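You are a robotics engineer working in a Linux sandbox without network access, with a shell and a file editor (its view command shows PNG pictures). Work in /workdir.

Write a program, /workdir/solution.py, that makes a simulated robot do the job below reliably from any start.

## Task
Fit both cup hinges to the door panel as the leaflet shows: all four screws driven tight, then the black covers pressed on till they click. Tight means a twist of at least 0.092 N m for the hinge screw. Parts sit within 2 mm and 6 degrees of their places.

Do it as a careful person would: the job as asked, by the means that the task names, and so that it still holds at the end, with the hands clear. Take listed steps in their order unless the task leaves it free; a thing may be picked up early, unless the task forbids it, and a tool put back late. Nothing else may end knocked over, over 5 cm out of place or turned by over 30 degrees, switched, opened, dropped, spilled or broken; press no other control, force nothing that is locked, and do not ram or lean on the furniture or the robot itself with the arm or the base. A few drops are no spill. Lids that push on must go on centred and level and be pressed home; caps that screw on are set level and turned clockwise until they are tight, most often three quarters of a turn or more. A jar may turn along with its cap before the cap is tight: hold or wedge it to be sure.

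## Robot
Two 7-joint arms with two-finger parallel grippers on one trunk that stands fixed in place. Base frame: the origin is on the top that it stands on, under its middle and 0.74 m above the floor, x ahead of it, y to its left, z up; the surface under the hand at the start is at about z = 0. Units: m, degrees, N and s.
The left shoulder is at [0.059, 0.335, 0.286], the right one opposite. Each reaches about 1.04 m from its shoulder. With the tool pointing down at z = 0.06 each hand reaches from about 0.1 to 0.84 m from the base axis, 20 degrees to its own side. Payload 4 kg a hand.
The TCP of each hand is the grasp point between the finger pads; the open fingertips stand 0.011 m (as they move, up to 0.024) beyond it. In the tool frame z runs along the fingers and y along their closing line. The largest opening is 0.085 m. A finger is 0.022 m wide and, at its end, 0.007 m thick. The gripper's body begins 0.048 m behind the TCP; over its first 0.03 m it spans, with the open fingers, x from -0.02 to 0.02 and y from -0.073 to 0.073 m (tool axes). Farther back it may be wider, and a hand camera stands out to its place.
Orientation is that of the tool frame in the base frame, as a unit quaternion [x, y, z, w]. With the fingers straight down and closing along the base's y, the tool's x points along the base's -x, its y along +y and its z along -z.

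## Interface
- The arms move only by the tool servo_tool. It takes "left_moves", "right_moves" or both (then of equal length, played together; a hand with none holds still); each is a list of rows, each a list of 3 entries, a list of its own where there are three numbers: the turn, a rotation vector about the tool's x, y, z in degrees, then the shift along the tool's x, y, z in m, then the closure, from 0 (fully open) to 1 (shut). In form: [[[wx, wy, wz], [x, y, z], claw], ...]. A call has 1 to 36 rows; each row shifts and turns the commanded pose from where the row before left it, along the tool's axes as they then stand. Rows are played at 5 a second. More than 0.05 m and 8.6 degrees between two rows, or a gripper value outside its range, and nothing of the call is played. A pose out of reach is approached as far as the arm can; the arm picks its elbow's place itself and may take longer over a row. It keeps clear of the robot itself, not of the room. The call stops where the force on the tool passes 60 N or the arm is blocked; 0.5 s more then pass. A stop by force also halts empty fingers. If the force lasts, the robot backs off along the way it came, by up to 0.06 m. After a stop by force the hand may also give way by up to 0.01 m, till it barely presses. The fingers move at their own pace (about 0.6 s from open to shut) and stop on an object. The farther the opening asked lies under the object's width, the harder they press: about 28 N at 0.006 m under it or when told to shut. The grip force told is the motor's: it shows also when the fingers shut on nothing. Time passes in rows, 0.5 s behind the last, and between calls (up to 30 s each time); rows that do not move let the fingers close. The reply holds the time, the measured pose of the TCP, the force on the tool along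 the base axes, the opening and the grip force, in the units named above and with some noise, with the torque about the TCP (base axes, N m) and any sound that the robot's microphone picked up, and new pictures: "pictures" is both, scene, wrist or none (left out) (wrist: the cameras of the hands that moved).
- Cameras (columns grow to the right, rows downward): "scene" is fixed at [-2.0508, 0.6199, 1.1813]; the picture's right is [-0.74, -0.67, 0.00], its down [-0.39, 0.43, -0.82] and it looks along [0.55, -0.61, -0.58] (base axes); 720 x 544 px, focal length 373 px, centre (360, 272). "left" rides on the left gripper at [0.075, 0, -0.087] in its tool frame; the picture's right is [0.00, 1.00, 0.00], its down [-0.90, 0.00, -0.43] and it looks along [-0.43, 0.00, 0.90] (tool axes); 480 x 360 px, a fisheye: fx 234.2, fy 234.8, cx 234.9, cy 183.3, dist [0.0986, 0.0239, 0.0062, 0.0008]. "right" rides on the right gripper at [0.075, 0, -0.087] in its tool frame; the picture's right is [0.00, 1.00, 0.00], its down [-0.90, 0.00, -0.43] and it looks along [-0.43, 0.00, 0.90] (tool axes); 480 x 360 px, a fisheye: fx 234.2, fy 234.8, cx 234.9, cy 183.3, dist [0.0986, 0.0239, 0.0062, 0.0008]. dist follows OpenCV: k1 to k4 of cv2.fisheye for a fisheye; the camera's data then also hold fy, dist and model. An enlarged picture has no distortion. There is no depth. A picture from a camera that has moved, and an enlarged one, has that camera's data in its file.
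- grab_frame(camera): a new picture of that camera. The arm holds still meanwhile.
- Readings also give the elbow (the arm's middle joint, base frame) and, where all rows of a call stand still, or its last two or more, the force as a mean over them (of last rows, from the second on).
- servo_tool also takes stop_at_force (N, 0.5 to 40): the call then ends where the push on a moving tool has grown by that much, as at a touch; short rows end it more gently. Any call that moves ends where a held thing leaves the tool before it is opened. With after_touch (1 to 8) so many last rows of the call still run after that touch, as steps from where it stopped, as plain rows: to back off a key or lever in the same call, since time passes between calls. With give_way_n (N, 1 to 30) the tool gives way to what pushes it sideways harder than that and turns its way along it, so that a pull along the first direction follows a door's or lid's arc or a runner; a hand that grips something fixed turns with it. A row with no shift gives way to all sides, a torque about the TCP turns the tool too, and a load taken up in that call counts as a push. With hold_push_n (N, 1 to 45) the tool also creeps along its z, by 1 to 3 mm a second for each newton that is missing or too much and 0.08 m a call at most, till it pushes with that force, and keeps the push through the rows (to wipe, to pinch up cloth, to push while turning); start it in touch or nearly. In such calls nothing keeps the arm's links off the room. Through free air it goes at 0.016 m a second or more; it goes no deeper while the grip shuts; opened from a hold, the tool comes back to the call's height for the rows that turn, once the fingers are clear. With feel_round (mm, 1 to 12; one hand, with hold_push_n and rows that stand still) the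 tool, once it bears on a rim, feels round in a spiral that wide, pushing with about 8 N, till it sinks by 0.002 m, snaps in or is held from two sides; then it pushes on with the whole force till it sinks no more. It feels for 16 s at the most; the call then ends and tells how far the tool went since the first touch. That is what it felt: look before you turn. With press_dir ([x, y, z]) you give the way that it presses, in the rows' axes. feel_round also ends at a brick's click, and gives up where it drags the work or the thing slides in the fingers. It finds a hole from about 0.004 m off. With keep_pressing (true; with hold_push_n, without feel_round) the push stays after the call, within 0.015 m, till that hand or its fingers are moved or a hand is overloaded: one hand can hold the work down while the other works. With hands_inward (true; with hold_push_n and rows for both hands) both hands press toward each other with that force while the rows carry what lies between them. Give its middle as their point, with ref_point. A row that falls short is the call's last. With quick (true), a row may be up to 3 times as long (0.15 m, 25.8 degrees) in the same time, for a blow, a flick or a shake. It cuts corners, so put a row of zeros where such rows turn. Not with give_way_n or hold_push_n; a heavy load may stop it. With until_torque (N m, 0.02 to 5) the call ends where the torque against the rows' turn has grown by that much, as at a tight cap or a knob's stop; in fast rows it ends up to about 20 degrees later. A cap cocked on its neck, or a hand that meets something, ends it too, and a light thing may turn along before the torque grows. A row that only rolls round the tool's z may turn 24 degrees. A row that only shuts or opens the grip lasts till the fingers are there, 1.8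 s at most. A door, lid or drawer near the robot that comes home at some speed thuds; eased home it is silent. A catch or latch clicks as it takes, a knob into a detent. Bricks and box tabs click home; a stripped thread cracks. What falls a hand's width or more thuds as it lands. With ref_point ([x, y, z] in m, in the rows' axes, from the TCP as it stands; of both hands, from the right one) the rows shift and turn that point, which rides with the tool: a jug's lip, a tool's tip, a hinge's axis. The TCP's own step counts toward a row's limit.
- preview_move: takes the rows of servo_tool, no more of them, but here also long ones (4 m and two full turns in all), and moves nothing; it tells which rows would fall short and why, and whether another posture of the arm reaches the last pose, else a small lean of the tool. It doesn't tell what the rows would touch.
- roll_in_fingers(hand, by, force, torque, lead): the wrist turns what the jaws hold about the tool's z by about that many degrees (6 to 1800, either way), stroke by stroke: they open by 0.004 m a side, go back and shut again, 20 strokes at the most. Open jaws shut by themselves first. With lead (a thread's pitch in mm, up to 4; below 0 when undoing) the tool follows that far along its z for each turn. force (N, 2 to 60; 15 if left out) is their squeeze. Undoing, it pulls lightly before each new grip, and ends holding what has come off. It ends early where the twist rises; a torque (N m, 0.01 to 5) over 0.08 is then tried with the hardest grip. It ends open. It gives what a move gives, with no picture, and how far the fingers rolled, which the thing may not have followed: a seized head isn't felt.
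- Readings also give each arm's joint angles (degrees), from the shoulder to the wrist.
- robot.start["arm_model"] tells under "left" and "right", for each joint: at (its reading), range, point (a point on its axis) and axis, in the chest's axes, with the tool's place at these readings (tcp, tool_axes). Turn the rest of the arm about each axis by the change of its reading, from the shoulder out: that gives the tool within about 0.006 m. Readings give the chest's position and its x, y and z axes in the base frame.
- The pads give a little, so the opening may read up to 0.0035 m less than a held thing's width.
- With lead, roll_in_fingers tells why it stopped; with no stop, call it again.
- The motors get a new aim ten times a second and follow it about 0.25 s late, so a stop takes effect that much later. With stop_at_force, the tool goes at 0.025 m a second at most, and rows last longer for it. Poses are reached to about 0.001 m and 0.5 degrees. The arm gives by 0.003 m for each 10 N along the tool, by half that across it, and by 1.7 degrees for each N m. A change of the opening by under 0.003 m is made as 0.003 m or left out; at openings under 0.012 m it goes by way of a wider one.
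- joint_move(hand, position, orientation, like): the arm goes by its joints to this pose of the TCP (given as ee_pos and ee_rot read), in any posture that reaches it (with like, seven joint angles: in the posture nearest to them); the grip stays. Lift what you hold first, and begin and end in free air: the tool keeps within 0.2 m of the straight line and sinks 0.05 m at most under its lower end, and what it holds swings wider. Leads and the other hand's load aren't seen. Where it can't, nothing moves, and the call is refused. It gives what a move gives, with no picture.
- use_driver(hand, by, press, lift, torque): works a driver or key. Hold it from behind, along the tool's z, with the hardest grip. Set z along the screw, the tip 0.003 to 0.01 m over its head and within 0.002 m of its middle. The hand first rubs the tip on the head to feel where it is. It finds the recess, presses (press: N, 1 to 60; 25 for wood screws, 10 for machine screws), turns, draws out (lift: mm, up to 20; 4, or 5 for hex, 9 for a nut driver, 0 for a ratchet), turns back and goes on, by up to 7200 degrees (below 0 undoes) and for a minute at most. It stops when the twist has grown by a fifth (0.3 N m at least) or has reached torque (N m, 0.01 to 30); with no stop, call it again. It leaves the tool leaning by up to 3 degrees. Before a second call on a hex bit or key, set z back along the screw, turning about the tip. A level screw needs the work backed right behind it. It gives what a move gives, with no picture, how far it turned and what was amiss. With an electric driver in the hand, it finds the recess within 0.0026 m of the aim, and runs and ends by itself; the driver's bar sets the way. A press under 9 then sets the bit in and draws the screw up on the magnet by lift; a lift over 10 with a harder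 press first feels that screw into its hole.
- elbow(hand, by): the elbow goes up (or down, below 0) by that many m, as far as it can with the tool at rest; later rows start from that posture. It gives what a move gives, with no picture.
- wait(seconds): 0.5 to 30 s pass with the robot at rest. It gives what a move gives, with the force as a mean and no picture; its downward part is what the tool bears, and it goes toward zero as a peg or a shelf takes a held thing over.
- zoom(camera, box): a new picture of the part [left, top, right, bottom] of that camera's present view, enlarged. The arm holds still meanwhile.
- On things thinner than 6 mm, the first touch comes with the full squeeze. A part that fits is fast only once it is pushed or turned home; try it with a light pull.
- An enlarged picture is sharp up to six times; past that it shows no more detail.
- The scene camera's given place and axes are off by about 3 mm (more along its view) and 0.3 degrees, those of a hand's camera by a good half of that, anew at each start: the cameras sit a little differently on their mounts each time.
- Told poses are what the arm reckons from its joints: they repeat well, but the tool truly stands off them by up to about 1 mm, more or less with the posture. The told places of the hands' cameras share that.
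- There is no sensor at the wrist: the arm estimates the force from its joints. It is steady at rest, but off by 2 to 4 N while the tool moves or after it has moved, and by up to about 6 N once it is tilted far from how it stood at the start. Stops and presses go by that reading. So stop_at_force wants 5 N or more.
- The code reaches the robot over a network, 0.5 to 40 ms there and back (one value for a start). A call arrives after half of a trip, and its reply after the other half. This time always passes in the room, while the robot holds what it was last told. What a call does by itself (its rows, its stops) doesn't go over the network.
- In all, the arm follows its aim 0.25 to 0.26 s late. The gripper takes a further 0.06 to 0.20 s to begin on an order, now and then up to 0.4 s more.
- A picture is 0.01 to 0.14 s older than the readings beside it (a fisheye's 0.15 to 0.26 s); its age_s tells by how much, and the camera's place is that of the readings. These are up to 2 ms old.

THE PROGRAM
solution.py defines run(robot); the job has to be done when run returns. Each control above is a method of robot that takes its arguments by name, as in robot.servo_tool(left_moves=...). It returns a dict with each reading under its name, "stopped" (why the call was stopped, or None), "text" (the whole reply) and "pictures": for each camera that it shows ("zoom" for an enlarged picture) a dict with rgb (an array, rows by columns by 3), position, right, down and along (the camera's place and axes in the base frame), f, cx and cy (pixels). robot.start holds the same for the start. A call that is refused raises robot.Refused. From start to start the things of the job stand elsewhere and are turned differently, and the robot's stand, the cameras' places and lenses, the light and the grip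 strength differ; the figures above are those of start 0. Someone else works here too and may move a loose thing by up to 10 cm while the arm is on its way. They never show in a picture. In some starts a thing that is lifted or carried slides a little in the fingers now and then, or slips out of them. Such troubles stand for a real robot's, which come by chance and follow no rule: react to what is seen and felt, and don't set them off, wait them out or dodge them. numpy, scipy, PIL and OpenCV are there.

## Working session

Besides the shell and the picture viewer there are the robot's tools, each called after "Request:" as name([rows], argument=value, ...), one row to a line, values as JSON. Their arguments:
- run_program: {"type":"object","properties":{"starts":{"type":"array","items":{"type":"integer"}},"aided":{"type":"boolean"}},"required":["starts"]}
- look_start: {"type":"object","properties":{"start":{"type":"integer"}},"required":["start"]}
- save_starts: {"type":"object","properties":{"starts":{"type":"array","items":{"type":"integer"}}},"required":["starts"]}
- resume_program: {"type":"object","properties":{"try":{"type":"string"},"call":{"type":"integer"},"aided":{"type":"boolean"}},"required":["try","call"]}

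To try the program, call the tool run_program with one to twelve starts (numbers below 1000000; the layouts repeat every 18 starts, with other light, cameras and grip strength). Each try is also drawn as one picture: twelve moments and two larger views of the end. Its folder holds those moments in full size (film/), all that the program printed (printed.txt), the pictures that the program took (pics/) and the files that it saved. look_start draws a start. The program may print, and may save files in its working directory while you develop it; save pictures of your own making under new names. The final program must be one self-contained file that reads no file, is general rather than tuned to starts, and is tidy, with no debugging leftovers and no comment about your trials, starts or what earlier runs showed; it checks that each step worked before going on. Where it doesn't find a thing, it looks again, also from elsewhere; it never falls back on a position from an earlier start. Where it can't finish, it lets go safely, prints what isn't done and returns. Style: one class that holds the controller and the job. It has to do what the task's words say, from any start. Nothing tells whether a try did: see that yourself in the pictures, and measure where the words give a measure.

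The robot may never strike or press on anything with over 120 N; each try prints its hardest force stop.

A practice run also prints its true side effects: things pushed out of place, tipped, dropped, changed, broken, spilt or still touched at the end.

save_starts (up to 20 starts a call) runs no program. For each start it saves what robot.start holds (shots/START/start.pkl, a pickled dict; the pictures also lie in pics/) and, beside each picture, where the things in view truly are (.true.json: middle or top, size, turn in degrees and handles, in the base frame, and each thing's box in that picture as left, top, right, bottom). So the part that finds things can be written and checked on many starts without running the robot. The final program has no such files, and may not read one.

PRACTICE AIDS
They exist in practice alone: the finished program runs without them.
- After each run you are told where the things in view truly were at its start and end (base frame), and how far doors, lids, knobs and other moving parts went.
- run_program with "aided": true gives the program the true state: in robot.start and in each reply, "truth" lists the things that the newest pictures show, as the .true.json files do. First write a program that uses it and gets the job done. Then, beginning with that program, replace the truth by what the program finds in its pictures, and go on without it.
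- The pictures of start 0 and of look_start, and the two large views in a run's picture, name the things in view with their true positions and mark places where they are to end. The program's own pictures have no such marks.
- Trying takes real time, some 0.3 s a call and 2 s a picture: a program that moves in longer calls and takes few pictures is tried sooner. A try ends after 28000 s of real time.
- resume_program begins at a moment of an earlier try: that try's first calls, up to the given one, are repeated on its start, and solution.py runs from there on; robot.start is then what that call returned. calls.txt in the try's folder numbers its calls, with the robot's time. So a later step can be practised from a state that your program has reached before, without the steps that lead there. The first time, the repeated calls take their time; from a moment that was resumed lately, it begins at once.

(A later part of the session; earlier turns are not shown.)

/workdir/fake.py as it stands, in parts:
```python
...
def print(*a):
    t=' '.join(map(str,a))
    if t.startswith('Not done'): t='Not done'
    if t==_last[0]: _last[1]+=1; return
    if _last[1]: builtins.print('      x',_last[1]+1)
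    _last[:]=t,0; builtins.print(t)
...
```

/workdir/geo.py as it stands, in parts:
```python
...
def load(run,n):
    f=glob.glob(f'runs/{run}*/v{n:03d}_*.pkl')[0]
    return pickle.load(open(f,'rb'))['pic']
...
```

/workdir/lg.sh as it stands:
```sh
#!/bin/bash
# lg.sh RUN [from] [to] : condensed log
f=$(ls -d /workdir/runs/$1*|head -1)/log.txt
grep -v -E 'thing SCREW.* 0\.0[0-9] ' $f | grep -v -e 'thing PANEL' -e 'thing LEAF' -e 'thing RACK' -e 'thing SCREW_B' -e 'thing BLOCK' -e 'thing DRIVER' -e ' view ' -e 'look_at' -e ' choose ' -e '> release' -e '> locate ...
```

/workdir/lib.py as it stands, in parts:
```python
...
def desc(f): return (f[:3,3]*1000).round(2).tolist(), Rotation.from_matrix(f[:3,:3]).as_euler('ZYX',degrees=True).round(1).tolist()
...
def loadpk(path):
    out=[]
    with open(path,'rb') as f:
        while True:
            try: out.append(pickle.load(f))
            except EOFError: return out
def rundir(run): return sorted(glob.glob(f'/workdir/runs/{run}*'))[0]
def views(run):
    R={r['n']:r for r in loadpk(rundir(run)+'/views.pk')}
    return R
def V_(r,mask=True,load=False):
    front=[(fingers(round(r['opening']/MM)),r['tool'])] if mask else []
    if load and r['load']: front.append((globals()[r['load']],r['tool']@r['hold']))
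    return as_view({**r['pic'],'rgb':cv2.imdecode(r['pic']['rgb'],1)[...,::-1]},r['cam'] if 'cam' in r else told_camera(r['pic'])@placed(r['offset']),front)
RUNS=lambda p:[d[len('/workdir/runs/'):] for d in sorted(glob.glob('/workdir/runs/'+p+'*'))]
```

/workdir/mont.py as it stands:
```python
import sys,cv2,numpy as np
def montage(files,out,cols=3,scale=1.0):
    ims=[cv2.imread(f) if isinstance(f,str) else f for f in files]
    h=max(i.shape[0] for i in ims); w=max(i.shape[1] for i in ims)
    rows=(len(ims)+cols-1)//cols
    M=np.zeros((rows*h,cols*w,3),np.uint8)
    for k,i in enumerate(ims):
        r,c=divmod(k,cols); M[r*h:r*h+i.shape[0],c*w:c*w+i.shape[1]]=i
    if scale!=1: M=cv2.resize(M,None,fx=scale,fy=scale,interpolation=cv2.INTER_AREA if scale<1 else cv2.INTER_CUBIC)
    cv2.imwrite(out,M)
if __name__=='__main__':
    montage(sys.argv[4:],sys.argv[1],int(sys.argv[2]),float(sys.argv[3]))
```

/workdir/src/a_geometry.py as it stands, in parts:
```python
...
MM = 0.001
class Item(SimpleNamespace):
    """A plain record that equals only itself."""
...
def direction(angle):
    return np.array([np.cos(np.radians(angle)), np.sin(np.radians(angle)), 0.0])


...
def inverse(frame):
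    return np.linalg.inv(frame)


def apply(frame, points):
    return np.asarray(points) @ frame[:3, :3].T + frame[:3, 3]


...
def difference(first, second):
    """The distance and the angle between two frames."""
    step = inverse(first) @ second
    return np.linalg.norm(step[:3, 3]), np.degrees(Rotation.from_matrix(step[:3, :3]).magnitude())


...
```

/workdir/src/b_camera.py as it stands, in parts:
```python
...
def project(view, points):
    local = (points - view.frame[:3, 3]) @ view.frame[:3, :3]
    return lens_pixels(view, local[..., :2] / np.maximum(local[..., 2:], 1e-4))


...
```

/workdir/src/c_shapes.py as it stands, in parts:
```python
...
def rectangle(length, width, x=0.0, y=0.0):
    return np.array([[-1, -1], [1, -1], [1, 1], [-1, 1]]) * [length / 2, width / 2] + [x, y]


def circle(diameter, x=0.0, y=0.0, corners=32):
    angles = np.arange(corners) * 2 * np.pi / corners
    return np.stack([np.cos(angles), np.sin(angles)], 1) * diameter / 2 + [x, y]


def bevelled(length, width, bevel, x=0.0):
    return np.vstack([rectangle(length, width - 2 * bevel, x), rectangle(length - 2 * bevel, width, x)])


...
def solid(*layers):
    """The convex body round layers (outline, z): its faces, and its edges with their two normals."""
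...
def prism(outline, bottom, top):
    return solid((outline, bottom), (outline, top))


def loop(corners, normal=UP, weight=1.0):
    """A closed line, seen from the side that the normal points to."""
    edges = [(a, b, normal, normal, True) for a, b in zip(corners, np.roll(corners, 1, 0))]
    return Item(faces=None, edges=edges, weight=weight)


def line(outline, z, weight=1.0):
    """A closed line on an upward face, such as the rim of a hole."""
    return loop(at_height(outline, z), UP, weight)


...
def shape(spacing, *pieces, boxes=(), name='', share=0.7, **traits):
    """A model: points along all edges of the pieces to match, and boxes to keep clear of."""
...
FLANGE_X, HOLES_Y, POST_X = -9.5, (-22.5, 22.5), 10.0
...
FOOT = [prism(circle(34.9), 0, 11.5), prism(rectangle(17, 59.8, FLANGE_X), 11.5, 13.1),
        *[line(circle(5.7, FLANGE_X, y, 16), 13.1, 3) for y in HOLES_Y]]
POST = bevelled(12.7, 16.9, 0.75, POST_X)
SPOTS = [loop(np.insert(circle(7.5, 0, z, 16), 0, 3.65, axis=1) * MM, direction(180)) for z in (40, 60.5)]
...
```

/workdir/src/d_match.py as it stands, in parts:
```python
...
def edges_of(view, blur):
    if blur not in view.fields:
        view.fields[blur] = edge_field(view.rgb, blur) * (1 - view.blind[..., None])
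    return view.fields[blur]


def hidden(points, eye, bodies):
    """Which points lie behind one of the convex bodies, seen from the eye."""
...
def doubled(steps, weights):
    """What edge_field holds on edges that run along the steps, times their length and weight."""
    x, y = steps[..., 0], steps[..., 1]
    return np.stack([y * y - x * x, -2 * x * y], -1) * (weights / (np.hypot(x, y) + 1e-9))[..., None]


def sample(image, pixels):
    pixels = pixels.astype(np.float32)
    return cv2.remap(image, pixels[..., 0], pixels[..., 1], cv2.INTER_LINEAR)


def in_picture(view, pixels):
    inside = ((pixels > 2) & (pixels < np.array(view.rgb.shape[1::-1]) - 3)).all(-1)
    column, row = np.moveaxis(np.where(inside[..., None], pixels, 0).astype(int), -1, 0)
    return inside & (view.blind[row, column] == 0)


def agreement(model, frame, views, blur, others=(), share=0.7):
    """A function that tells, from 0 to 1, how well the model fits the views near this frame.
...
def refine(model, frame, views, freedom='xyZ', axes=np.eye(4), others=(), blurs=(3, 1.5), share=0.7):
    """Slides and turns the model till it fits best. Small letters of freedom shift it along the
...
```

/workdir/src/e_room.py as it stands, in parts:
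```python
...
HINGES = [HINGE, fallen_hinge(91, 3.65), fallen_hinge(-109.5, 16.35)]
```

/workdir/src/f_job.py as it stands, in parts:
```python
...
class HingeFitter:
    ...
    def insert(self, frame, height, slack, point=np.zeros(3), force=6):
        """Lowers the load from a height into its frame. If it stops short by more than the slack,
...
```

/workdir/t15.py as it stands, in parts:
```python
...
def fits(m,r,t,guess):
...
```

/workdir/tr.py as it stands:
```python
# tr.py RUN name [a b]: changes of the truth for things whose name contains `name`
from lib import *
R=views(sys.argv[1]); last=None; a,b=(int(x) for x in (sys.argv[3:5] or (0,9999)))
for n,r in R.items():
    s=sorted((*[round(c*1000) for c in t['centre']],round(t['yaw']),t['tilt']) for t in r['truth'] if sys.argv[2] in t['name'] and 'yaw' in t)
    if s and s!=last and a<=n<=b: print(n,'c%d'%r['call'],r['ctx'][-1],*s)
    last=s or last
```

View /workdir/pics/m1.png

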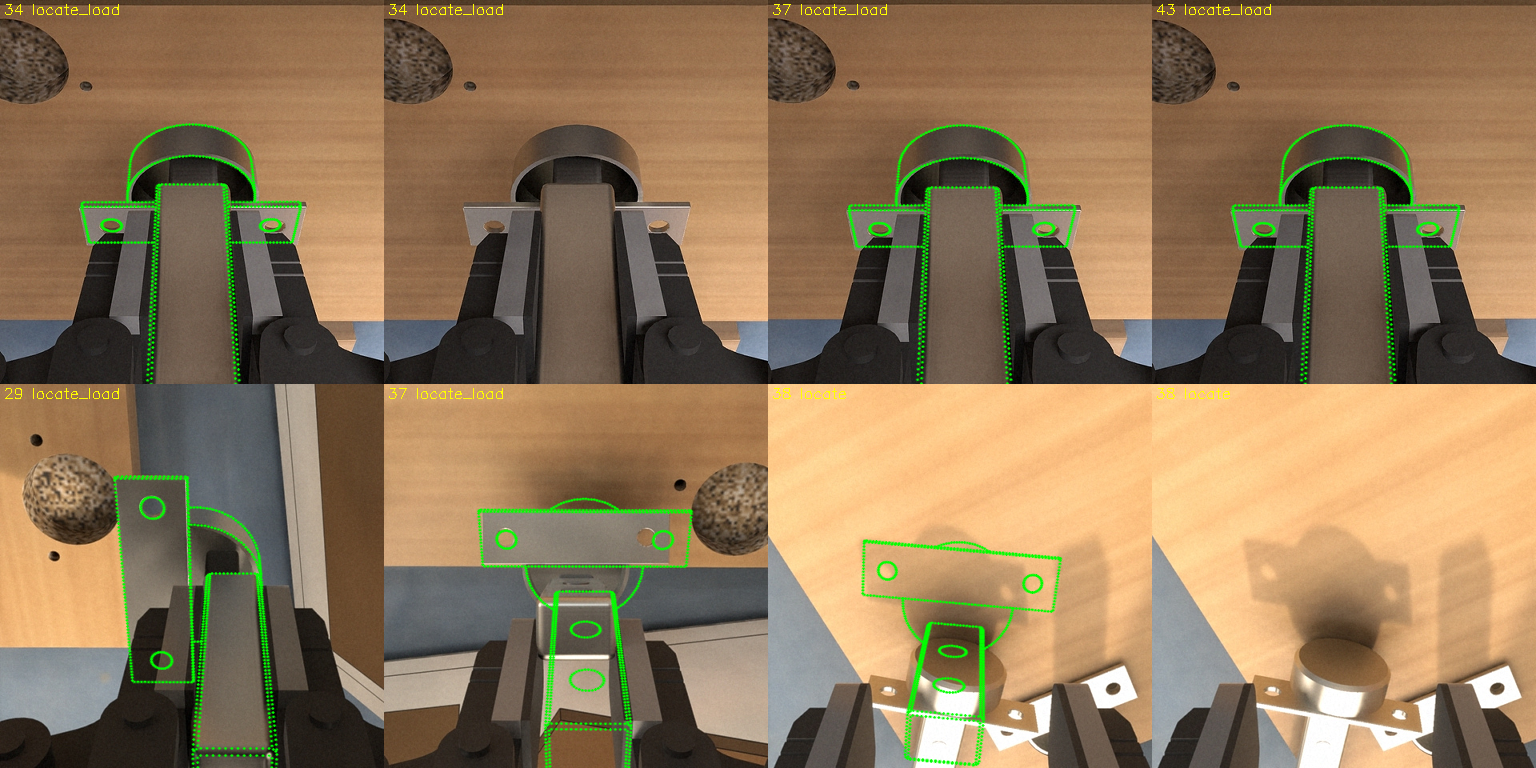

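```bash
cd /workdir && cat > t25.py <<'EOF'
from lib import *
HINGE1,HINGE2=HINGES[1:3]
NOCUP=shape(1,*FOOT[1:],*SPOTS,solid((POST, 20), (POST, 74.3), (rectangle(11.2, 15.4, POST_X), 75)))
cupbody=shape(1,prism(circle(32),0.5,11.5))
D=[]
for run in RUNS('027'):
    R=views(run); F=loadpk(rundir(run)+'/fits.pk'); best={}
    for f in F:
        if f['model'].startswith('HINGE') and f['ctx'][-1] in ('locate','locate_load','fit_hinge') and f['score']>best.get(f['n'],{'score':0.36})['score']: best[f['n']]=f
    for n,f in best.items():
        v=V_(R[n]); fr,s=refine(NOCUP,f['frame'],[v],'xyzXYZ',others=[(cupbody,f['frame'])],blurs=(3,1.5,1),share=0)
        D.append((run,n,f['ctx'][-1],f['model'],fr,s,f['frame'],f['score']))
        print(run[-2:],n,f['ctx'][-1],f['model'],'%.2f %.2f'%(f['score'],s),desc(inverse(f['frame'])@fr)) if difference(fr,f['frame'])[0]>0.002 else 0
pickle.dump(D,open('/tmp/hinges.pk','wb')); print(len(D))
EOF
python t25.py 2>&1 | tail -30
```

```text
66 40 locate_load HINGE 0.38 0.34 ([1.47, 0.19, 1.41], [-1.1, 0.5, 1.3])
81
```

```bash
cd /workdir && cat > t26.py <<'EOF'
from lib import *
D=pickle.load(open('/tmp/hinges.pk','rb')); RR={}
NOCUP=shape(1,*FOOT[1:],*SPOTS,solid((POST, 20), (POST, 74.3), (rectangle(11.2, 15.4, POST_X), 75)))
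dia=np.arange(28,36.6,0.5); zs=np.arange(-2,14.1,0.5); top=np.zeros((len(zs),len(dia))); bot=top.copy(); n1=0
ang=np.radians(np.arange(0,360,4))
for run,n,ctx,m,fr,s,f0,s0 in D:
    if s<0.4: continue
    RR.setdefault(run,views(run)) if run not in RR else 0
    v=V_(RR[run][n]); eye=apply(inverse(fr),v.frame[:3,3]); E=edges_of(v,1)
    for i,z in enumerate(zs):
        for j,d in enumerate(dia):
            P=np.stack([np.cos(ang)*d/2,np.sin(ang)*d/2,0*ang+z],1)*MM; T=np.stack([-np.sin(ang),np.cos(ang),0*ang],1)*MM
            ok=~hidden(P,eye,NOCUP.bodies)
            if z<6: ok&=((eye-P)[:,:2]*P[:,:2]).sum(1)>0
            px=project(v,apply(fr,P)); w=doubled(project(v,apply(fr,P+T))-px,np.ones(len(P))); ok&=in_picture(v,px)
            if ok.any(): top[i,j]+=(sample(E,px[ok][None])[0]*w[ok]).sum(); bot[i,j]+=np.linalg.norm(w[ok],axis=1).sum()
S=top/np.maximum(bot,1e-9)
print('     ',' '.join('%4.1f'%d for d in dia))
for z,r in zip(zs,S): print('%5.1f'%z,' '.join('%4d'%(100*x) for x in r))
EOF
python t26.py
```

```text
      28.0 28.5 29.0 29.5 30.0 30.5 31.0 31.5 32.0 32.5 33.0 33.5 34.0 34.5 35.0 35.5 36.0 36.5
 -2.0   12   10   10   11   12   12   12   10   11   20   28   22   12    9    8    7    4    3
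 -1.5   16   12   11   11   11   11   12   12   10   13   24   29   18    9    9    8    5    3
 -1.0   16   13   11   12   12   12   11   11   12   11   16   29   26   13    8    8    7    4
 -0.5   15   16   13   11   11   11   11   11   12   12   12   22   31   20   10    8    8    6
  0.0   14   16   14   11   12   12   11   10   10   12   13   16   28   28   15    8    9    8
  0.5   12   15   15   13   12   11   10   10   10   11   10   12   22   33   23   11    9    9
  1.0   12   14   16   15   13   11   11   10   10   10   10    9   14   28   30   16   11   11
  1.5   13   13   16   17   15   13   11   10    9   10   11    9    9   18   32   24   12   11
  2.0   15   13   14   17   18   15   12   10    9   10   10   10    9   11   24   30   17   12
  2.5   18   15   14   16   19   18   13   11    9   10   11   10    9    9   15   27   23   13
  3.0   19   17   15   15   19   20   16   12   10   10   11   10    9    9   11   20   26   17
  3.5   18   19   16   15   18   21   19   13   11   10   11   12   10    9   10   14   23   23
  4.0   16   19   18   16   17   21   22   17   12   10   11   12   11    9    9   11   17   23
  4.5   14   18   19   17   16   21   24   20   14   12   11   12   12   10    9   10   14   19
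  5.0   13   17   19   18   17   20   25   23   18   13   12   12   12   11    9    8   12   16
  5.5   13   16   19   19   18   19   24   26   21   16   13   12   12   11    9    8   10   14
  6.0    9   12   14   15   13   10   10   11   10    7    8   12   15   17   17   16   16   18
  6.5    7   10   14   15   13   10   10   11   10    9   11   15   18   19   19   17   16   16
  7.0    7    9   12   14   14   11    9   10   10   12   15   19   21   21   19   16   15   16
  7.5    8    9    8   12   14   13   10    8    8   13   20   24   26   23   18   15   16   17
  8.0    8    8    6    7   12   13   10    8    7   12   24   31   29   22   15   14   18   20
  8.5    6    6    6    5    6   12   12    9    7   13   28   39   32   20   13   15   21   22
  9.0    5    5    6    6    4    7   12   12   10   16   31   41   33   18   14   20   25   21
  9.5    4    4    4    5    4    3    8   15   17   25   35   35   28   20   19   27   27   17
 10.0    4    3    3    3    3    2    5   15   27   37   36   23   20   24   31   35   23   11
 10.5    4    4    3    2    2    1    2   14   39   50   30   12   15   31   47   37   15    9
 11.0    4    4    3    2    2    1    3   19   51   54   22    5   12   40   57   33   11    7
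 11.5    4    4    3    2    2    2    8   28   51   41   16    6   18   48   52   24   10    7
 12.0    4    3    2    0    0    3   14   34   38   26   15   15   29   43   36   21   11    8
 12.5    4    4    4    2    2    8   23   34   26   17   17   24   36   35   24   18   13   10
 13.0    5    5    4    3    6   16   29   30   19   13   21   32   36   28   18   16   18   14
 13.5    0    0    0    1    3    7    9    8    5    4    8   12   13   11    8    8   11   10
 14.0    0    0    0    2    5    7    7    6    4    5    9   11   11    8    7    8    9    9
```

```bash
cd /workdir && cat > t27.py <<'EOF'
from lib import *
D=pickle.load(open('/tmp/hinges.pk','rb')); RR={}
for d in D:
    if d[0] not in RR: RR[d[0]]=views(d[0])
VS=[V_(RR[d[0]][d[1]]) for d in D]; FR=[d[4] for d in D]
keep=[i for i,d in enumerate(D) if d[5]>0.38]
P=dict(cd=35,cb=34.6,cz=0.5,ct=11.3,ci=32.3,fl=59.8,fw=17,fx=-9.5,fb=11.5,ft=13.1,hd=5.7,pw=16.9,pt=12.7,px=10,pb=20,pz=75,s1=40,s2=60.5,sd=7.5,bv=0.75)
def build(P):
    g=Item(**P); post=bevelled(g.pt,g.pw,g.bv,g.px)
    return shape(1,solid((circle(g.cb),g.cz),(circle(g.cd),g.ct)),line(circle(g.ci),g.ct),prism(rectangle(g.fw,g.fl,g.fx),g.fb,g.ft),
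      *[line(circle(g.hd,-9.5,y,16),g.ft,3) for y in HOLES_Y],
      *[loop(np.insert(circle(g.sd,0,z,16),0,g.px-g.pt/2,axis=1)*MM,direction(180)) for z in (g.s1,g.s2)],
      solid((post,g.pb),(post,g.pz-.7),(rectangle(g.pt-1.5,g.pw-1.5,g.px),g.pz)))
def total(m): return np.mean([agreement(m,FR[i],[VS[i]],1.2,(),0)(FR[i]) for i in keep])
for it in range(3):
    m=build(P)
    for i in keep: FR[i]=refine(m,FR[i],[VS[i]],'xyzXYZ',blurs=(2.5,1.2),share=0)[0]
    print(it,'%.3f'%total(m),flush=True)
    for k in P:
        st=0.25 if k not in('pb','pz','s1','s2','cz') else 0.5
        vals=P[k]+np.arange(-2,3)*st/(1+it*.5); sc=[total(build({**P,k:v})) for v in vals]; P[k]=round(float(vals[np.argmax(sc)]),2)
    print(P,flush=True)
pickle.dump((P,FR,keep),open('/tmp/hP.pk','wb'))
EOF
time python t27.py
```

```text
0 0.537
{'cd': 35.0, 'cb': 34.6, 'cz': 0.5, 'ct': 11.05, 'ci': 32.3, 'fl': 59.8, 'fw': 17.0, 'fx': -9.5, 'fb': 11.5, 'ft': 13.1, 'hd': 5.7, 'pw': 16.9, 'pt': 12.7, 'px': 10.0, 'pb': 20.5, 'pz': 75.0, 's1': 40.0, 's2': 60.5, 'sd': 7.5, 'bv': 0.25}
1 0.550
{'cd': 35.0, 'cb': 34.6, 'cz': 0.5, 'ct': 11.05, 'ci': 32.3, 'fl': 59.8, 'fw': 17.0, 'fx': -9.5, 'fb': 11.5, 'ft': 13.1, 'hd': 5.7, 'pw': 16.9, 'pt': 12.7, 'px': 10.0, 'pb': 20.5, 'pz': 75.0, 's1': 40.0, 's2': 60.5, 'sd': 7.67, 'bv': 0.08}
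2 0.553
{'cd': 35.0, 'cb': 34.6, 'cz': 0.5, 'ct': 11.05, 'ci': 32.42, 'fl': 59.8, 'fw': 17.0, 'fx': -9.5, 'fb': 11.5, 'ft': 13.1, 'hd': 5.7, 'pw': 16.9, 'pt': 12.7, 'px': 10.0, 'pb': 20.5, 'pz': 75.0, 's1': 40.0, 's2': 60.5, 'sd': 7.67, 'bv': 0.08}
real	0m42.124s
user	0m41.132s
sys	0m1.184s
```

```bash
cd /workdir && W=170 ./lg.sh 027_start66 385 425 | grep -v thing | head -30; W=170 ./lg.sh 027_start68 755 790 | grep -v thing | head -30
```

```text
 386.7 c261 feel False (332.1 -15.2 47.9|-60 0) F [2.2, -1.8, 1.8] load (332.1 -15.4 26.9|121.1 78.9 1.1)
 389.0 c263 hover True (331.5 -14.8 47.5|-60 0) F [2.3, -1.2, 1.3] load (331.7 -15.0 26.5|118.7 79.0 -1.3)
 390.9 c264 feel False (331.6 -15.0 43.1|-60 0) F [2.7, -1.2, 2.1] load (331.8 -15.2 22.1|118.7 79.0 -1.3)
 396.5 c268 at r (358.1 -60.4 76.6|-60 17) J [34, 33, 7, 116, -35, 38, 120]
 396.5 c269 fit v61 match SCREW (331.8 -15.0 22.4|120.3 79.0 -0.0) 0.31
 396.5 c269 glitter 0.364
 411.7 c274 at r (325.1 -0.9 69.3|120 62) J [90, 67, 25, 77, 20, 84, -140]
 411.7 c275 fit v62 match SCREW (330.9 -14.0 22.4|122.1 79.0 -0.0) 0.26
 411.7 c275 glitter 0.184
 415.3 c277 feel False (322.6 -1.0 41.4|122 62) F [-0.8, -0.9, 2.3] load None
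 420.8 c281 hold True (-8.3 0.0 21.9|180.0 -17.0 180.0) off (0.3 0.0 -0.2|0.0 0.0 0.0) open 0.0088
 420.8 c281 !! TROUBLE in bring : no way to bring the screw was found
 420.8 c281 > stand_screw r the left screw of the right hinge
 420.8 c281 !! TROUBLE in bring : no way to bring the screw was found
 420.8 c281 > stand_screw r the left screw of the right hinge
 420.8 c281 !! TROUBLE in bring : no way to bring the screw was found
 420.8 c281 > stand_screw r the left screw of the right hinge
 420.8 c281 !! TROUBLE in bring : no way to bring the screw was found
 420.8 c281 > start_afresh r
 420.8 c281 >> put_aside r
 420.8 c281 >>> set_down r
 420.8 c281 !! TROUBLE in bring : no way to bring the screw was found
 420.8 c281 > stand_screw r the left screw of the right hinge
 420.8 c281 !! TROUBLE in bring : no way to bring the screw was found
 420.8 c281 > stand_screw r the left screw of the right hinge
 420.8 c281 !! TROUBLE in bring : no way to bring the screw was found
 420.8 c281 > stand_screw r the left screw of the right hinge
 420.8 c281 !! TROUBLE in bring : no way to bring the screw was found
 420.8 c281 > stand_screw r the left screw of the right hinge
 420.8 c281 !! TROUBLE in bring : no way to bring the screw was found
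 764.7 c473 at r (376.8 -58.5 76.0|-60 17) J [17, 35, -15, 112, -15, 34, 103]
 764.7 c474 fit v89 match SCREW (348.6 -13.3 22.4|122.4 79.0 0.0) 0.29
 764.7 c474 glitter 0.253
 779.2 c479 at r (340.6 -1.3 69.9|122 62) J [92, 68, 29, 77, 19, 81, -137]
 779.2 c480 fit v90 match SCREW (348.6 -13.1 22.4|123.6 79.0 0.0) 0.28
 779.2 c480 glitter 0.165
 783.2 c482 feel False (340.3 -0.5 41.6|123 62) F [-1.3, 1.6, 2.7] load None
 787.3 c485 hold True (-7.9 0.0 21.5|180.0 -17.0 180.0) off (-0.2 0.0 0.0|0.0 0.0 0.0) open 0.009
 787.3 c485 !! TROUBLE in bring : no way to bring the screw was found
 787.3 c485 > stand_screw r the left screw of the left hinge
 787.3 c485 !! TROUBLE in bring : no way to bring the screw was found
 787.3 c485 > stand_screw r the left screw of the left hinge
 787.3 c485 !! TROUBLE in bring : no way to bring the screw was found
 787.3 c485 > stand_screw r the left screw of the left hinge
 787.3 c485 !! TROUBLE in bring : no way to bring the screw was found
 787.3 c485 > start_afresh r
 787.3 c485 >> put_aside r
 787.3 c485 >>> set_down r
 787.3 c485 !! TROUBLE in bring : no way to bring the screw was found
 787.3 c485 > stand_screw r the left screw of the left hinge
 787.3 c485 !! TROUBLE in bring : no way to bring the screw was found
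 787.3 c485 > stand_screw r the left screw of the left hinge
 787.3 c485 !! TROUBLE in bring : no way to bring the screw was found
 787.3 c485 > stand_screw r the left screw of the left hinge
 787.3 c485 !! TROUBLE in bring : no way to bring the screw was found
 787.3 c485 > stand_screw r the left screw of the left hinge
 787.3 c485 !! TROUBLE in bring : no way to bring the screw was found
 787.3 c485 > start_afresh r
 787.3 c485 >> put_aside r
 787.3 c485 >>> set_down r
```

```bash
cd /workdir && cat fake.py dbg1.py fk.sh; W=200 ./lg.sh 027_start61 590 830 | grep -v 'thing SCREW' | head -50
```

```text
# kinematic stand-in for the robot with perfect sight: exercises the planner only
import sys,pickle,time,glob,types
exec(compile(open('/workdir/solution.py').read().split('# ======== development')[0],'solution.py','exec'))
np.set_printoptions(precision=3,suppress=True,linewidth=170)
class Fake:
    class Refused(Exception): pass
    def __init__(s,start):
        s.start=start; s.state={k:v for k,v in start.items() if k not in('pictures',)}; s.arms={h:arm_model(start,h) for h in HANDS}
        s.q={h:np.radians(start[h+'_joint angles']) for h in HANDS}; s.width=0; s.t=0
    def reply(s,stopped=None):
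        for h in HANDS:
            f=forward(s.arms[h],s.q[h][None])[0][0]; s.state[h+'_ee_pos']=f[:3,3].tolist(); s.state[h+'_ee_rot']=Rotation.from_matrix(f[:3,:3]).as_quat().tolist(); s.state[h+'_joint angles']=np.degrees(s.q[h]).tolist()
        return dict(s.state,stopped=stopped,time=s.t,heard='click snap')
    def servo_tool(s,left_moves=None,right_moves=None,**k):
        h='left' if left_moves else 'right'; rows=left_moves or right_moves; a=s.arms[h]
        f=forward(a,s.q[h][None])[0][0]; F=[]
        for w,t,c in rows:
            assert np.linalg.norm(w)<=8.6 and np.linalg.norm(t)<=.05,(w,t)
            d=placed(t); d[:3,:3]=Rotation.from_rotvec(w,degrees=True).as_matrix(); f=f@d; F.append(f)
        q,_,m=follow(a,s.q[h][None],np.array(F+[f])[None]); s.q[h]=q[0,-1]; s.t+=len(rows)/5+.5
        sl=np.degrees(np.minimum(q-a.limits[:,0],a.limits[:,1]-q)).min()
        if sl<1: print('   LIMIT',h,np.degrees(s.q[h]).round())
        s.state[h+'_opening']=max(.085*(1-c),s.width if c==1 else 0); return s.reply()
    def preview_move(s,**k): return {}
    def wait(s,**k): return s.reply()
    def solve(s,h,f,q):
        s.q[h]=follow(s.arms[h],np.radians(q)[None],np.array([f]*8)[None])[0][0,-1]; return s.reply()
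    def joint_move(s,hand,position,orientation,like):
        print('   joint_move',hand,np.degrees(s.q[hand]).round(),np.round(s.state[hand+'_ee_pos'],2)); f=placed(position); f[:3,:3]=Rotation.from_quat(orientation).as_matrix(); return s.solve(hand,f,np.array(like,float))
    def elbow(s,hand,by):
        a=s.arms[hand]; q=s.q[hand]; f=forward(a,q[None])[0][0]
        for _ in range(150):
            _,J,pl=forward(a,q[None]); n=np.linalg.svd(J[0])[2][-1]*.03
            c=max((q+n,q-n),key=lambda x:forward(a,x[None])[2][0,3,2])
            c=follow(a,c[None],f[None,None])[0][0,-1]
            if forward(a,c[None])[2][0,3,2]<=pl[0,3,2] or np.minimum(c-a.limits[:,0],a.limits[:,1]-c).min()<.05: break
            q=c
        if V: print('   elbow',np.degrees(s.q[hand]).round(),np.degrees(q).round())
        s.q[hand]=q; return s.reply()
def world(n):
    import lay
    T=lay.things(n)
    if n<9: T+=[t for v in pickle.load(open(f'runs/016_start{36+n}/views.pkl','rb')) for t in v['truth']]
    if glob.glob(f'truth/{n}.pkl'): T=pickle.load(open(f'truth/{n}.pkl','rb'))
    return list({(t['name'],tuple(np.round(t['centre'][:2],2))):t for t in T}.values())
class Blind(HingeFitter):
    def calibrate(s): pass
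    def overview(s): print('   look',s.hand[0],tool_pose(s.tool()).round(2)) if V else 0
    def tiles(s,p): return []
    def T(s,name): return [t for t in s.truth if t['name'].startswith(name)]
    def find_panel(s,spots):
        s.look_over(spots[0]); t=s.T('lamin')[0]; s.panel=s.panel or s.add(PANEL,placed((*t['centre'][:2],0),t['yaw']+90)); return []
    def find_furnishings(s,views):
        w=np.array([*s.T('plywood')[0]['centre'][:2],0]); L=s.T('door hinges'); L=np.array([*L[0]['centre'][:2],0]) if L else w+(.15,.435,0)
        s.add(LEAFLET,placed(L-(.0965,0,0),0,36.2)); s.add(RACK,placed(w-(.087,0,0))); s.add(SCREW_BLOCK,placed(w+(-.277,.435,0)))
        s.block=s.add(BLOCK,placed(w+(-.042,.653,0))); s.driver=s.add(DRIVER,s.block.frame@DRIVER.rest); s.add(HAND_TOOLS,s.block.frame)
        s.wall.frame=placed((L[0]+.0935,0,0)); s.unseen.frame=placed((0,w[1]-.1,0))
    def find_parts(s,tiles,hinges):
        if s.loose(COVER): return
        for t in s.T('cup hinge')[:2]: s.add(HINGE,placed((*t['centre'][:2],0),t['yaw']+90))
        for t in s.T('hinge cover')[:2]: s.add(COVER,placed((*t['centre'][:2],0),t['yaw']+90))
        for t in s.T('hinge screw')[:4]: s.add(SCREW,placed((*t['centre'][:2],0.01*(t['centre'][2]>.01)),t['yaw']+180)@SCREW.rest)
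        while len(s.loose(SCREW))<4: s.add(SCREW,placed((.2,s.panel.frame[1,3]-.2-.03*len(s.loose(SCREW)),0))@SCREW.rest)
    def locate(s,thing): thing.examined=True; return True
    def locate_driver(s): return True
    def locate_load(s): return True
    def locate_panel(s,seat): pass
    def locate_screw(s,hole): return hole.screw is not None
    def closeup(s,*a): pass
    def take(s,o):
        s.robot.width=o.grasp.width
        print('  take',o.thing.model.name,(o.thing.frame[:2,3]*1000).round(),o.hand[0],'pose',tool_pose(o.stops[0][0])[3:].round(),'->',tool_pose(o.stops[1][0])[3:].round(),'cost %.1f'%o.total,'RELAY' if len(o.goal.way)==2 else '','%.0fs'%(time.process_time()-T0)) if V or o.total>6 else s.line.append(o.thing.model.name[0]+o.hand[0]+'*'*(len(o.goal.way)==2))
        return super().take(o)
    def feel(s,height,force=8,step=4*MM):
        if s.load:
            m=s.load.thing.model; z=(s.tool()@s.load.hold)[2,3]; height=max(height,{HINGE:.0065,SCREW:.0224 if (s.tool()@s.load.hold)[2,2]<.9 else .0313,DRIVER:.006,COVER:.018}[m]-z)
        return super().feel(height,force,step)
    def call(s,name,**k):
        if name=='use_driver': s.rise(-.019); return s.state
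        return super().call(name,**k)
refine=lambda m,f,*a,**k:(f,1.0)
match=lambda m,f,*a,**k:(f,1.0)
best_fit=lambda fits:(l:=list(fits))[len(l)//2]
V=len(sys.argv)==2
import builtins
_last=['',0]
def print(*a):
    t=' '.join(map(str,a))
    if t.startswith('Not done'): t='Not done'
    if t==_last[0]: _last[1]+=1; return
    if _last[1]: builtins.print('      x',_last[1]+1)
    _last[:]=t,0; builtins.print(t)
for n in map(int,sys.argv[1:]):
    T0=time.process_time(); r=Fake(pickle.load(open(f'shots/{n}/start.pkl','rb'))); j=Blind(r); j.truth=world(n); j.line=[]
    print('layout',n); j.run(); print('  ',' '.join(j.line),'sim %.0f cpu %.0f'%(r.t,time.process_time()-T0))
import sys; args=sys.argv[1:]; sys.argv=sys.argv[:1]
exec(open('fake.py').read())
n=int(args[0]); model=globals()[args[1]]; near=np.array([float(a) for a in args[2:4]])/1000
r=Fake(pickle.load(open(f'shots/{n}/start.pkl','rb'))); j=Blind(r); j.truth=world(n); j.line=[]; j.look_over=lambda p:0
j.wake(); j.find_panel([0]); j.find_furnishings([]); j.find_parts([],[])
for t in j.loose(HINGE)+(j.loose(SCREW) if model is COVER else []): j.things.remove(t)
th=min(j.loose(model),key=lambda t:np.linalg.norm(t.frame[:2,3]-near)); print(th.frame[:3,3], heading(th.frame[:3,0]))
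for t in j.truth:
    if np.linalg.norm(np.array(t['centre'][:2])-near)<.05: print(t)
boxes=j.obstacles(th)
for g,h in product(model.grasps,HANDS):
    tool=th.frame@inverse(g.hold); way=np.array([shifted(tool,UP*model.hover*p) for p in (1,.5,0)]); sp=np.vstack([hand_spheres(g.opening),hand_spheres(g.width)])
    c0=strain(Item(**{**vars(j.arms[h]),'fence':[]}),way[None],sp,[])[0]; c=strain(j.arms[h],way[None],sp,boxes)[0]
    if c0<np.inf:
        G=[gaps(carried(way,sp),[b],0.05).min() for b in boxes]
        rt=route(j.arms[h],j.joints(h),j.tool(h),way[0],hand_spheres(g.opening),boxes) if c<np.inf else None
        print(h[0],tool_pose(tool)[3:].round(),'%.1f %.1f'%(c0,c),'handgap %.1f'%(min(G)*1000),(boxes[np.argmin(G)][0][:3,3]*1000).round(), rt and round(rt.cost,1))
def why(arm,joints,start,goal,spheres,boxes):
    start, goal = tool_pose(start), tool_pose(goal); turn = wrap(goal[3] - start[3]); boxes=boxes+arm.fence
    for winding in (turn, turn - np.copysign(360, turn)):
        goal[3] = start[3] + winding
        count = int(max(np.linalg.norm(goal[:3] - start[:3]) / 0.025, np.linalg.norm(goal[3:] - start[3:]) / 7.5)) + 1
        for rise,bend in product((0,.06,.2),(1,0)):
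            fr=tool_frames(path(arm.shoulder,start,goal,min(start[2],goal[2])+rise,bend,0,count))[None]
            a,pl,m=follow(arm,joints[None],fr); S=np.concatenate([carried(fr,spheres),link_spheres(arm.shoulder,pl[...,3,:],pl[...,5,:])],2)[0]
            G=np.array([gaps(S,[b],.025) for b in boxes]); G[:,5:-5]-=.012; G[:,:,:len(spheres)]+=.003*(np.arange(G.shape[1])>=G.shape[1]-5)[:,None]; b,st,sp=np.unravel_index(G.argmin(),G.shape)
            print(round(winding),rise,bend,'J',np.degrees(a[0,-1]).round(),'slack %.0f'%np.degrees(np.minimum(a-arm.limits[:,0],arm.limits[:,1]-a)).min(),'gap %.0f'%(G.min()*1000),(boxes[b][0][:3,3]*1000).round(),'step',st,'/',G.shape[1],'sphere',sp-len(spheres))
if len(args)>4:
    h={'l':'left','r':'right'}[args[4]]; g=min(model.grasps,key=lambda g:np.abs(wrap(tool_pose(th.frame@inverse(g.hold))[3:]-[float(a) for a in args[5:7]])).sum())
    why(j.arms[h],j.joints(h),j.tool(h),shifted(th.frame@inverse(g.hold),UP*model.hover),hand_spheres(g.opening),boxes)
#!/bin/bash
cd /workdir; ./build.sh dev/log.py >/dev/null
timeout 570 python fake.py 0 1 2 3 4 5 6 7 8 > /tmp/f1.txt 2>&1 & timeout 570 python fake.py 9 10 11 12 13 14 15 16 17 > /tmp/f2.txt 2>&1; wait; cat /tmp/f1.txt /tmp/f2.txt | cut -c1-160
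 594.6 c372 at l (406.2 -88.1 54.7|120 17) J [59, 41, 15, 105, -36, 23, 44]
 594.6 c373 fit v81 match SCREW (436.5 -125.8 4.4|178.0 79.0 0.0) 0.20
 594.6 c373 glitter -0.004
 594.6 c373 !! FALSE from locate
 602.3 c377 at l (179.2 -66.7 54.0|0 17) J [49, 42, -19, 105, -4, 42, 119]
 602.3 c378 fit v82 match SCREW (144.2 -73.3 4.4|180.0 79.0 0.0) 0.15
 602.3 c378 glitter -0.011
 602.3 c378 !! FALSE from locate
 608.6 c382 at l (380.1 -172.8 53.6|60 17) J [47, 50, -4, 81, -19, 45, 84]
 608.6 c383 fit v83 match SCREW (379.3 -197.4 4.4|-14.8 79.0 -0.0) 0.14
 608.6 c383 glitter 0.010
 608.6 c383 !! FALSE from locate
 620.2 c387 at l (267.1 628.4 350.0|-125 0) J [1, 12, 70, 92, -11, 84, 15]
 624.6 c389 * joint_move stop: (269.0 630.3 350.0|-125 -0) F [2.4, -1.7, -2.7]
 636.1 c393 !! TROUBLE in travel : the arm has no clear way to its goal
 636.1 c393 > stand_screw r the left screw of the left hinge
 641.3 c396 at r (150.0 183.8 56.6|-60 17) J [45, 50, -45, 103, 42, 31, 11]
 641.3 c397 fit v84 match SCREW (139.7 223.2 4.4|91.5 79.0 0.0) 0.15
 641.3 c397 glitter -0.009
 641.3 c397 !! FALSE from locate
 657.0 c402 at r (6.2 -234.3 30.8|60 42) J [55, 54, -34, 137, 16, 36, 137]
 657.0 c403 fit v85 match SCREW (-7.1 -295.8 4.4|0.3 79.0 0.0) 0.04
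 657.0 c403 glitter 0.003
 657.0 c403 !! FALSE from locate
 670.2 c408 at r (105.4 130.9 124.0|-0 29) J [57, 41, -16, 93, -20, 59, 122]
 670.2 c409 fit v86 match SCREW (32.2 128.8 4.4|78.9 79.0 0.0) 0.03
 670.2 c409 glitter 0.004
 670.2 c409 !! FALSE from locate
 677.5 c412 at r (407.4 -175.2 56.1|-30 17) J [14, 39, 0, 107, -16, 47, 148]
 677.5 c413 fit v87 match SCREW (376.2 -137.1 4.4|172.2 79.0 0.0) 0.13
 677.5 c413 glitter -0.001
 677.5 c413 !! FALSE from locate
 682.7 c415 at r (430.7 216.1 86.8|-90 17) J [59, 51, 17, 73, -33, 48, 60]
 682.7 c416 fit v88 match SCREW (447.5 258.2 4.4|-1.9 79.0 0.0) 0.12
 682.7 c416 glitter 0.007
 682.7 c416 !! FALSE from locate
 698.3 c421 at r (269.8 -629.0 350.0|125 0) J [62, -24, 91, 92, 24, 87, -26]
 702.0 c422 * joint_move stop: (270.3 -629.2 349.8|125 0) F [1.4, 0.4, -0.4]
 714.1 c425 at l (38.5 -241.4 56.4|60 42) J [57, 50, -30, 115, 32, -13, 15]
 714.1 c426 fit v89 match SCREW (10.6 -312.6 4.4|152.8 79.0 0.0) 0.07
 714.1 c426 glitter -0.008
 714.1 c426 !! FALSE from locate
 731.0 c431 at l (268.9 630.3 349.5|-125 0) J [8, 26, 96, 92, 154, -90, -147]
 746.7 c433 * joint_move stop: (268.5 629.9 350.3|-125 0) F [-1.1, -1.3, -2.6]
 756.2 c436 at r (357.9 125.5 74.6|-30 17) J [48, 48, 2, 81, -21, 57, 116]
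 756.2 c437 fit v90 match SCREW (325.2 164.9 22.4|1.1 79.0 0.0) 0.15
 756.2 c437 glitter 0.013
 756.2 c437 !! FALSE from locate
 761.3 c439 at r (396.0 -176.9 55.7|-60 17) J [14, 35, 4, 117, -31, 38, 136]
 761.3 c440 fit v91 match SCREW (394.3 -142.0 4.4|-13.7 79.0 0.0) 0.24
```

```bash
cd /workdir && python tr.py 027_start61 'tool block'; python tr.py 027_start61 'hinge screw' 0 30 | tail -8;  grep -E 'thing SCREW' runs/027_start61/log.txt | head -40 | awk '{print $5,$6,$7,$10}' | sed 's/|[-0-9.]*//' | tr '\n' ';'; echo; grep -E ' at [lr] |joint_move|TROUBLE|> park|elbow' runs/027_start61/log.txt | awk '$1>560 && $1<1000' | sed 's/  */ /g; s/stop: heard.*None (/(/; s/ F .*//' | cut -c1-110 | tail -52
```

```text
1 c9 calibrate (330, 283, 35, 0, 0)
84 c397 locate (297, 285, 58, -173, 100)
1 c9 calibrate (112, -263, 3, -157, 79) (228, -241, 3, -22, 79) (233, -106, 3, -91, 79)
5 c19 find (-11, -103, 3, 12, 79) (112, -263, 3, -157, 79) (228, -241, 3, -22, 79) (233, -106, 3, -91, 79)
6 c23 survey (112, -263, 3, -157, 79) (228, -241, 3, -22, 79) (233, -106, 3, -91, 79)
7 c26 survey (-11, -103, 3, 12, 79) (112, -263, 3, -157, 79) (228, -241, 3, -22, 79) (233, -106, 3, -91, 79)
(322.8 148.7 22.4 0.05;(321.9 166.4 22.4 0.04;(312.8 185.5 22.4 0.04;(342.0 220.4 4.4 0.04;(262.0 231.9 4.4 0.04;(282.5 231.9 4.4 0.04;(436.5 263.4 4.4 0.05;(132.0 53.9 4.4 0.05;(37.0 130.4 4.4 0.06;(95.5 138.4 4.4 0.09;(142.5 72.9 4.4 0.04;(143.0 89.9 4.4 0.05;(143.0 112.4 4.4 0.04;(142.0 129.4 4.4 0.05;(132.0 224.9 4.4 0.06;(156.0 230.4 4.4 0.03;(228.5 230.9 4.4 0.04;(300.5 232.4 4.4 0.05;(285.0 262.9 4.4 0.05;(285.0 304.9 4.4 0.08;(293.0 330.4 4.4 0.06;(7.0 -306.6 4.4 0.05;(-20.5 -292.1 4.4 0.06;(112.0 -258.6 4.4 0.21;(226.0 -240.1 4.4 0.19;(137.0 -187.1 4.4 0.1;(138.0 -151.6 4.4 0.07;(280.5 -148.6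 4.4 0.09;(236.5 -102.1 4.4 0.2;(140.0 -66.6 4.4 0.06;(145.5 -54.1 4.4 0.04;(2.5 -117.1 4.4 0.04;(-3.5 -100.1 4.4 0.05;(356.5 -282.1 4.4 0.09;(363.0 -212.6 4.4 0.06;(361.0 -190.6 4.4 0.03;(364.5 -176.6 4.4 0.04;(373.0 -148.1 4.4 0.05;(378.7 -135.5 14.4 0.04;(434.5 -128.6 4.4 0.07;
 682.7 c415 at r (430.7 216.1 86.8|-90 17) J [59, 51, 17, 73, -33, 48, 60]
 682.7 c416 >>>> park r
 698.3 c421 at r (269.8 -629.0 350.0|125 0) J [62, -24, 91, 92, 24, 87, -26]
 702.0 c422 * joint_move (270.3 -629.2 349.8|125 0)
 714.1 c425 at l (38.5 -241.4 56.4|60 42) J [57, 50, -30, 115, 32, -13, 15]
 717.2 c427 * elbow (38.8 -241.6 56.3|60 42)
 717.2 c427 >>>> park l
 731.0 c431 at l (268.9 630.3 349.5|-125 0) J [8, 26, 96, 92, 154, -90, -147]
 732.7 c432 * elbow (268.7 630.4 349.4|-125 0)
 746.7 c433 * joint_move (268.5 629.9 350.3|-125 0)
 756.2 c436 at r (357.9 125.5 74.6|-30 17) J [48, 48, 2, 81, -21, 57, 116]
 761.3 c439 at r (396.0 -176.9 55.7|-60 17) J [14, 35, 4, 117, -31, 38, 136]
 770.4 c444 at r (256.2 219.4 57.1|-120 17) J [84, 44, 19, 96, -22, 26, 6]
 779.4 c449 at r (174.0 54.3 56.3|-0 17) J [52, 40, -14, 108, -9, 41, 124]
 787.3 c454 at r (399.9 -200.3 56.6|-30 17) J [9, 38, -3, 110, -13, 46, 148]
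 787.3 c455 >>>> park r
 798.4 c459 at r (270.1 -629.2 350.7|125 -0) J [-28, 8, 32, 91, -4, 82, 5]
 799.2 c460 * elbow (270.1 -629.2 350.6|125 -0)
 806.5 c463 at l (309.6 369.7 84.4|60 17) J [-39, 28, -22, 128, -1, 38, 139]
 806.5 c464 !! TROUBLE in fetch : no loose screw was found
 806.5 c464 >>>> park l
 814.9 c467 at l (268.6 629.4 349.9|-125 -0) J [-55, 7, 0, 91, 0, 82, 0]
 824.5 c470 at r (178.1 105.1 56.8|-30 17) J [46, 42, -26, 107, 0, 32, 85]
 833.9 c475 at r (426.0 -157.6 55.9|-30 17) J [1, 43, -22, 102, 3, 48, 128]
 844.0 c480 at r (238.8 200.1 74.9|-150 29) J [104, 44, 30, 105, 9, 18, -62]
 847.1 c482 * elbow (238.8 200.2 75.0|-150 29)
 847.1 c482 >>>> park r
 860.5 c487 at r (269.9 -628.8 350.3|125 -0) J [-24, 8, 36, 92, -4, 82, 6]
 861.3 c488 * elbow (269.9 -628.8 350.3|125 -0)
 863.1 c489 * joint_move (269.8 -628.9 349.8|125 0)
 872.2 c492 at l (35.7 -99.9 53.6|-0 17) J [48, 54, -54, 106, 37, 43, 63]
 875.4 c494 * elbow (35.8 -99.9 53.4|-0 17)
 882.0 c498 at l (176.9 67.4 53.3|-30 17) J [42, 36, -22, 121, 7, 40, 143]
 896.5 c504 at l (316.7 121.3 71.2|-90 17) J [68, 35, 26, 116, -4, 43, -132]
 903.8 c509 at l (290.4 -8.0 71.9|-180 17) J [76, 31, 12, 121, 25, 23, -90]
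 903.8 c510 >>>> park l
 912.8 c513 at l (267.9 630.4 349.0|-125 -0) J [-21, 8, 41, 92, -5, 82, 7]
 913.7 c514 * elbow (267.9 630.4 348.9|-125 -0)
 916.3 c515 * joint_move (268.3 629.8 349.6|-125 -0)
 925.9 c518 at r (178.7 88.3 57.1|-30 17) J [59, 38, -5, 110, -25, 34, 109]
 934.0 c523 at r (253.0 190.0 56.7|-120 17) J [86, 42, 22, 103, -29, 23, 14]
 941.9 c528 at r (385.7 190.7 45.1|-30 29) J [41, 63, -7, 60, -23, 68, 116]
 950.1 c533 at r (187.5 -53.7 56.1|-0 17) J [42, 34, -13, 124, -11, 34, 137]
 961.3 c538 at r (259.4 185.9 74.8|180 17) J [89, 45, 18, 89, 5, 43, -80]
 961.3 c539 !! TROUBLE in fetch : no loose screw was found
 968.1 c543 at r (232.3 190.3 56.1|-120 17) J [74, 41, 0, 103, 13, 20, -25]
 968.1 c544 >>>> park r
 981.3 c549 at r (269.7 -629.0 350.2|125 0) J [-20, 8, 41, 92, -5, 82, 6]
 982.1 c550 * elbow (269.8 -629.0 350.2|125 0)
 983.6 c551 * joint_move (270.2 -629.1 349.3|125 -0)
 993.4 c555 at l (42.3 -116.4 53.8|-0 17) J [48, 55, -55, 104, 37, 44, 65]
 996.7 c557 * elbow (42.1 -116.5 53.8|-1 17)
```

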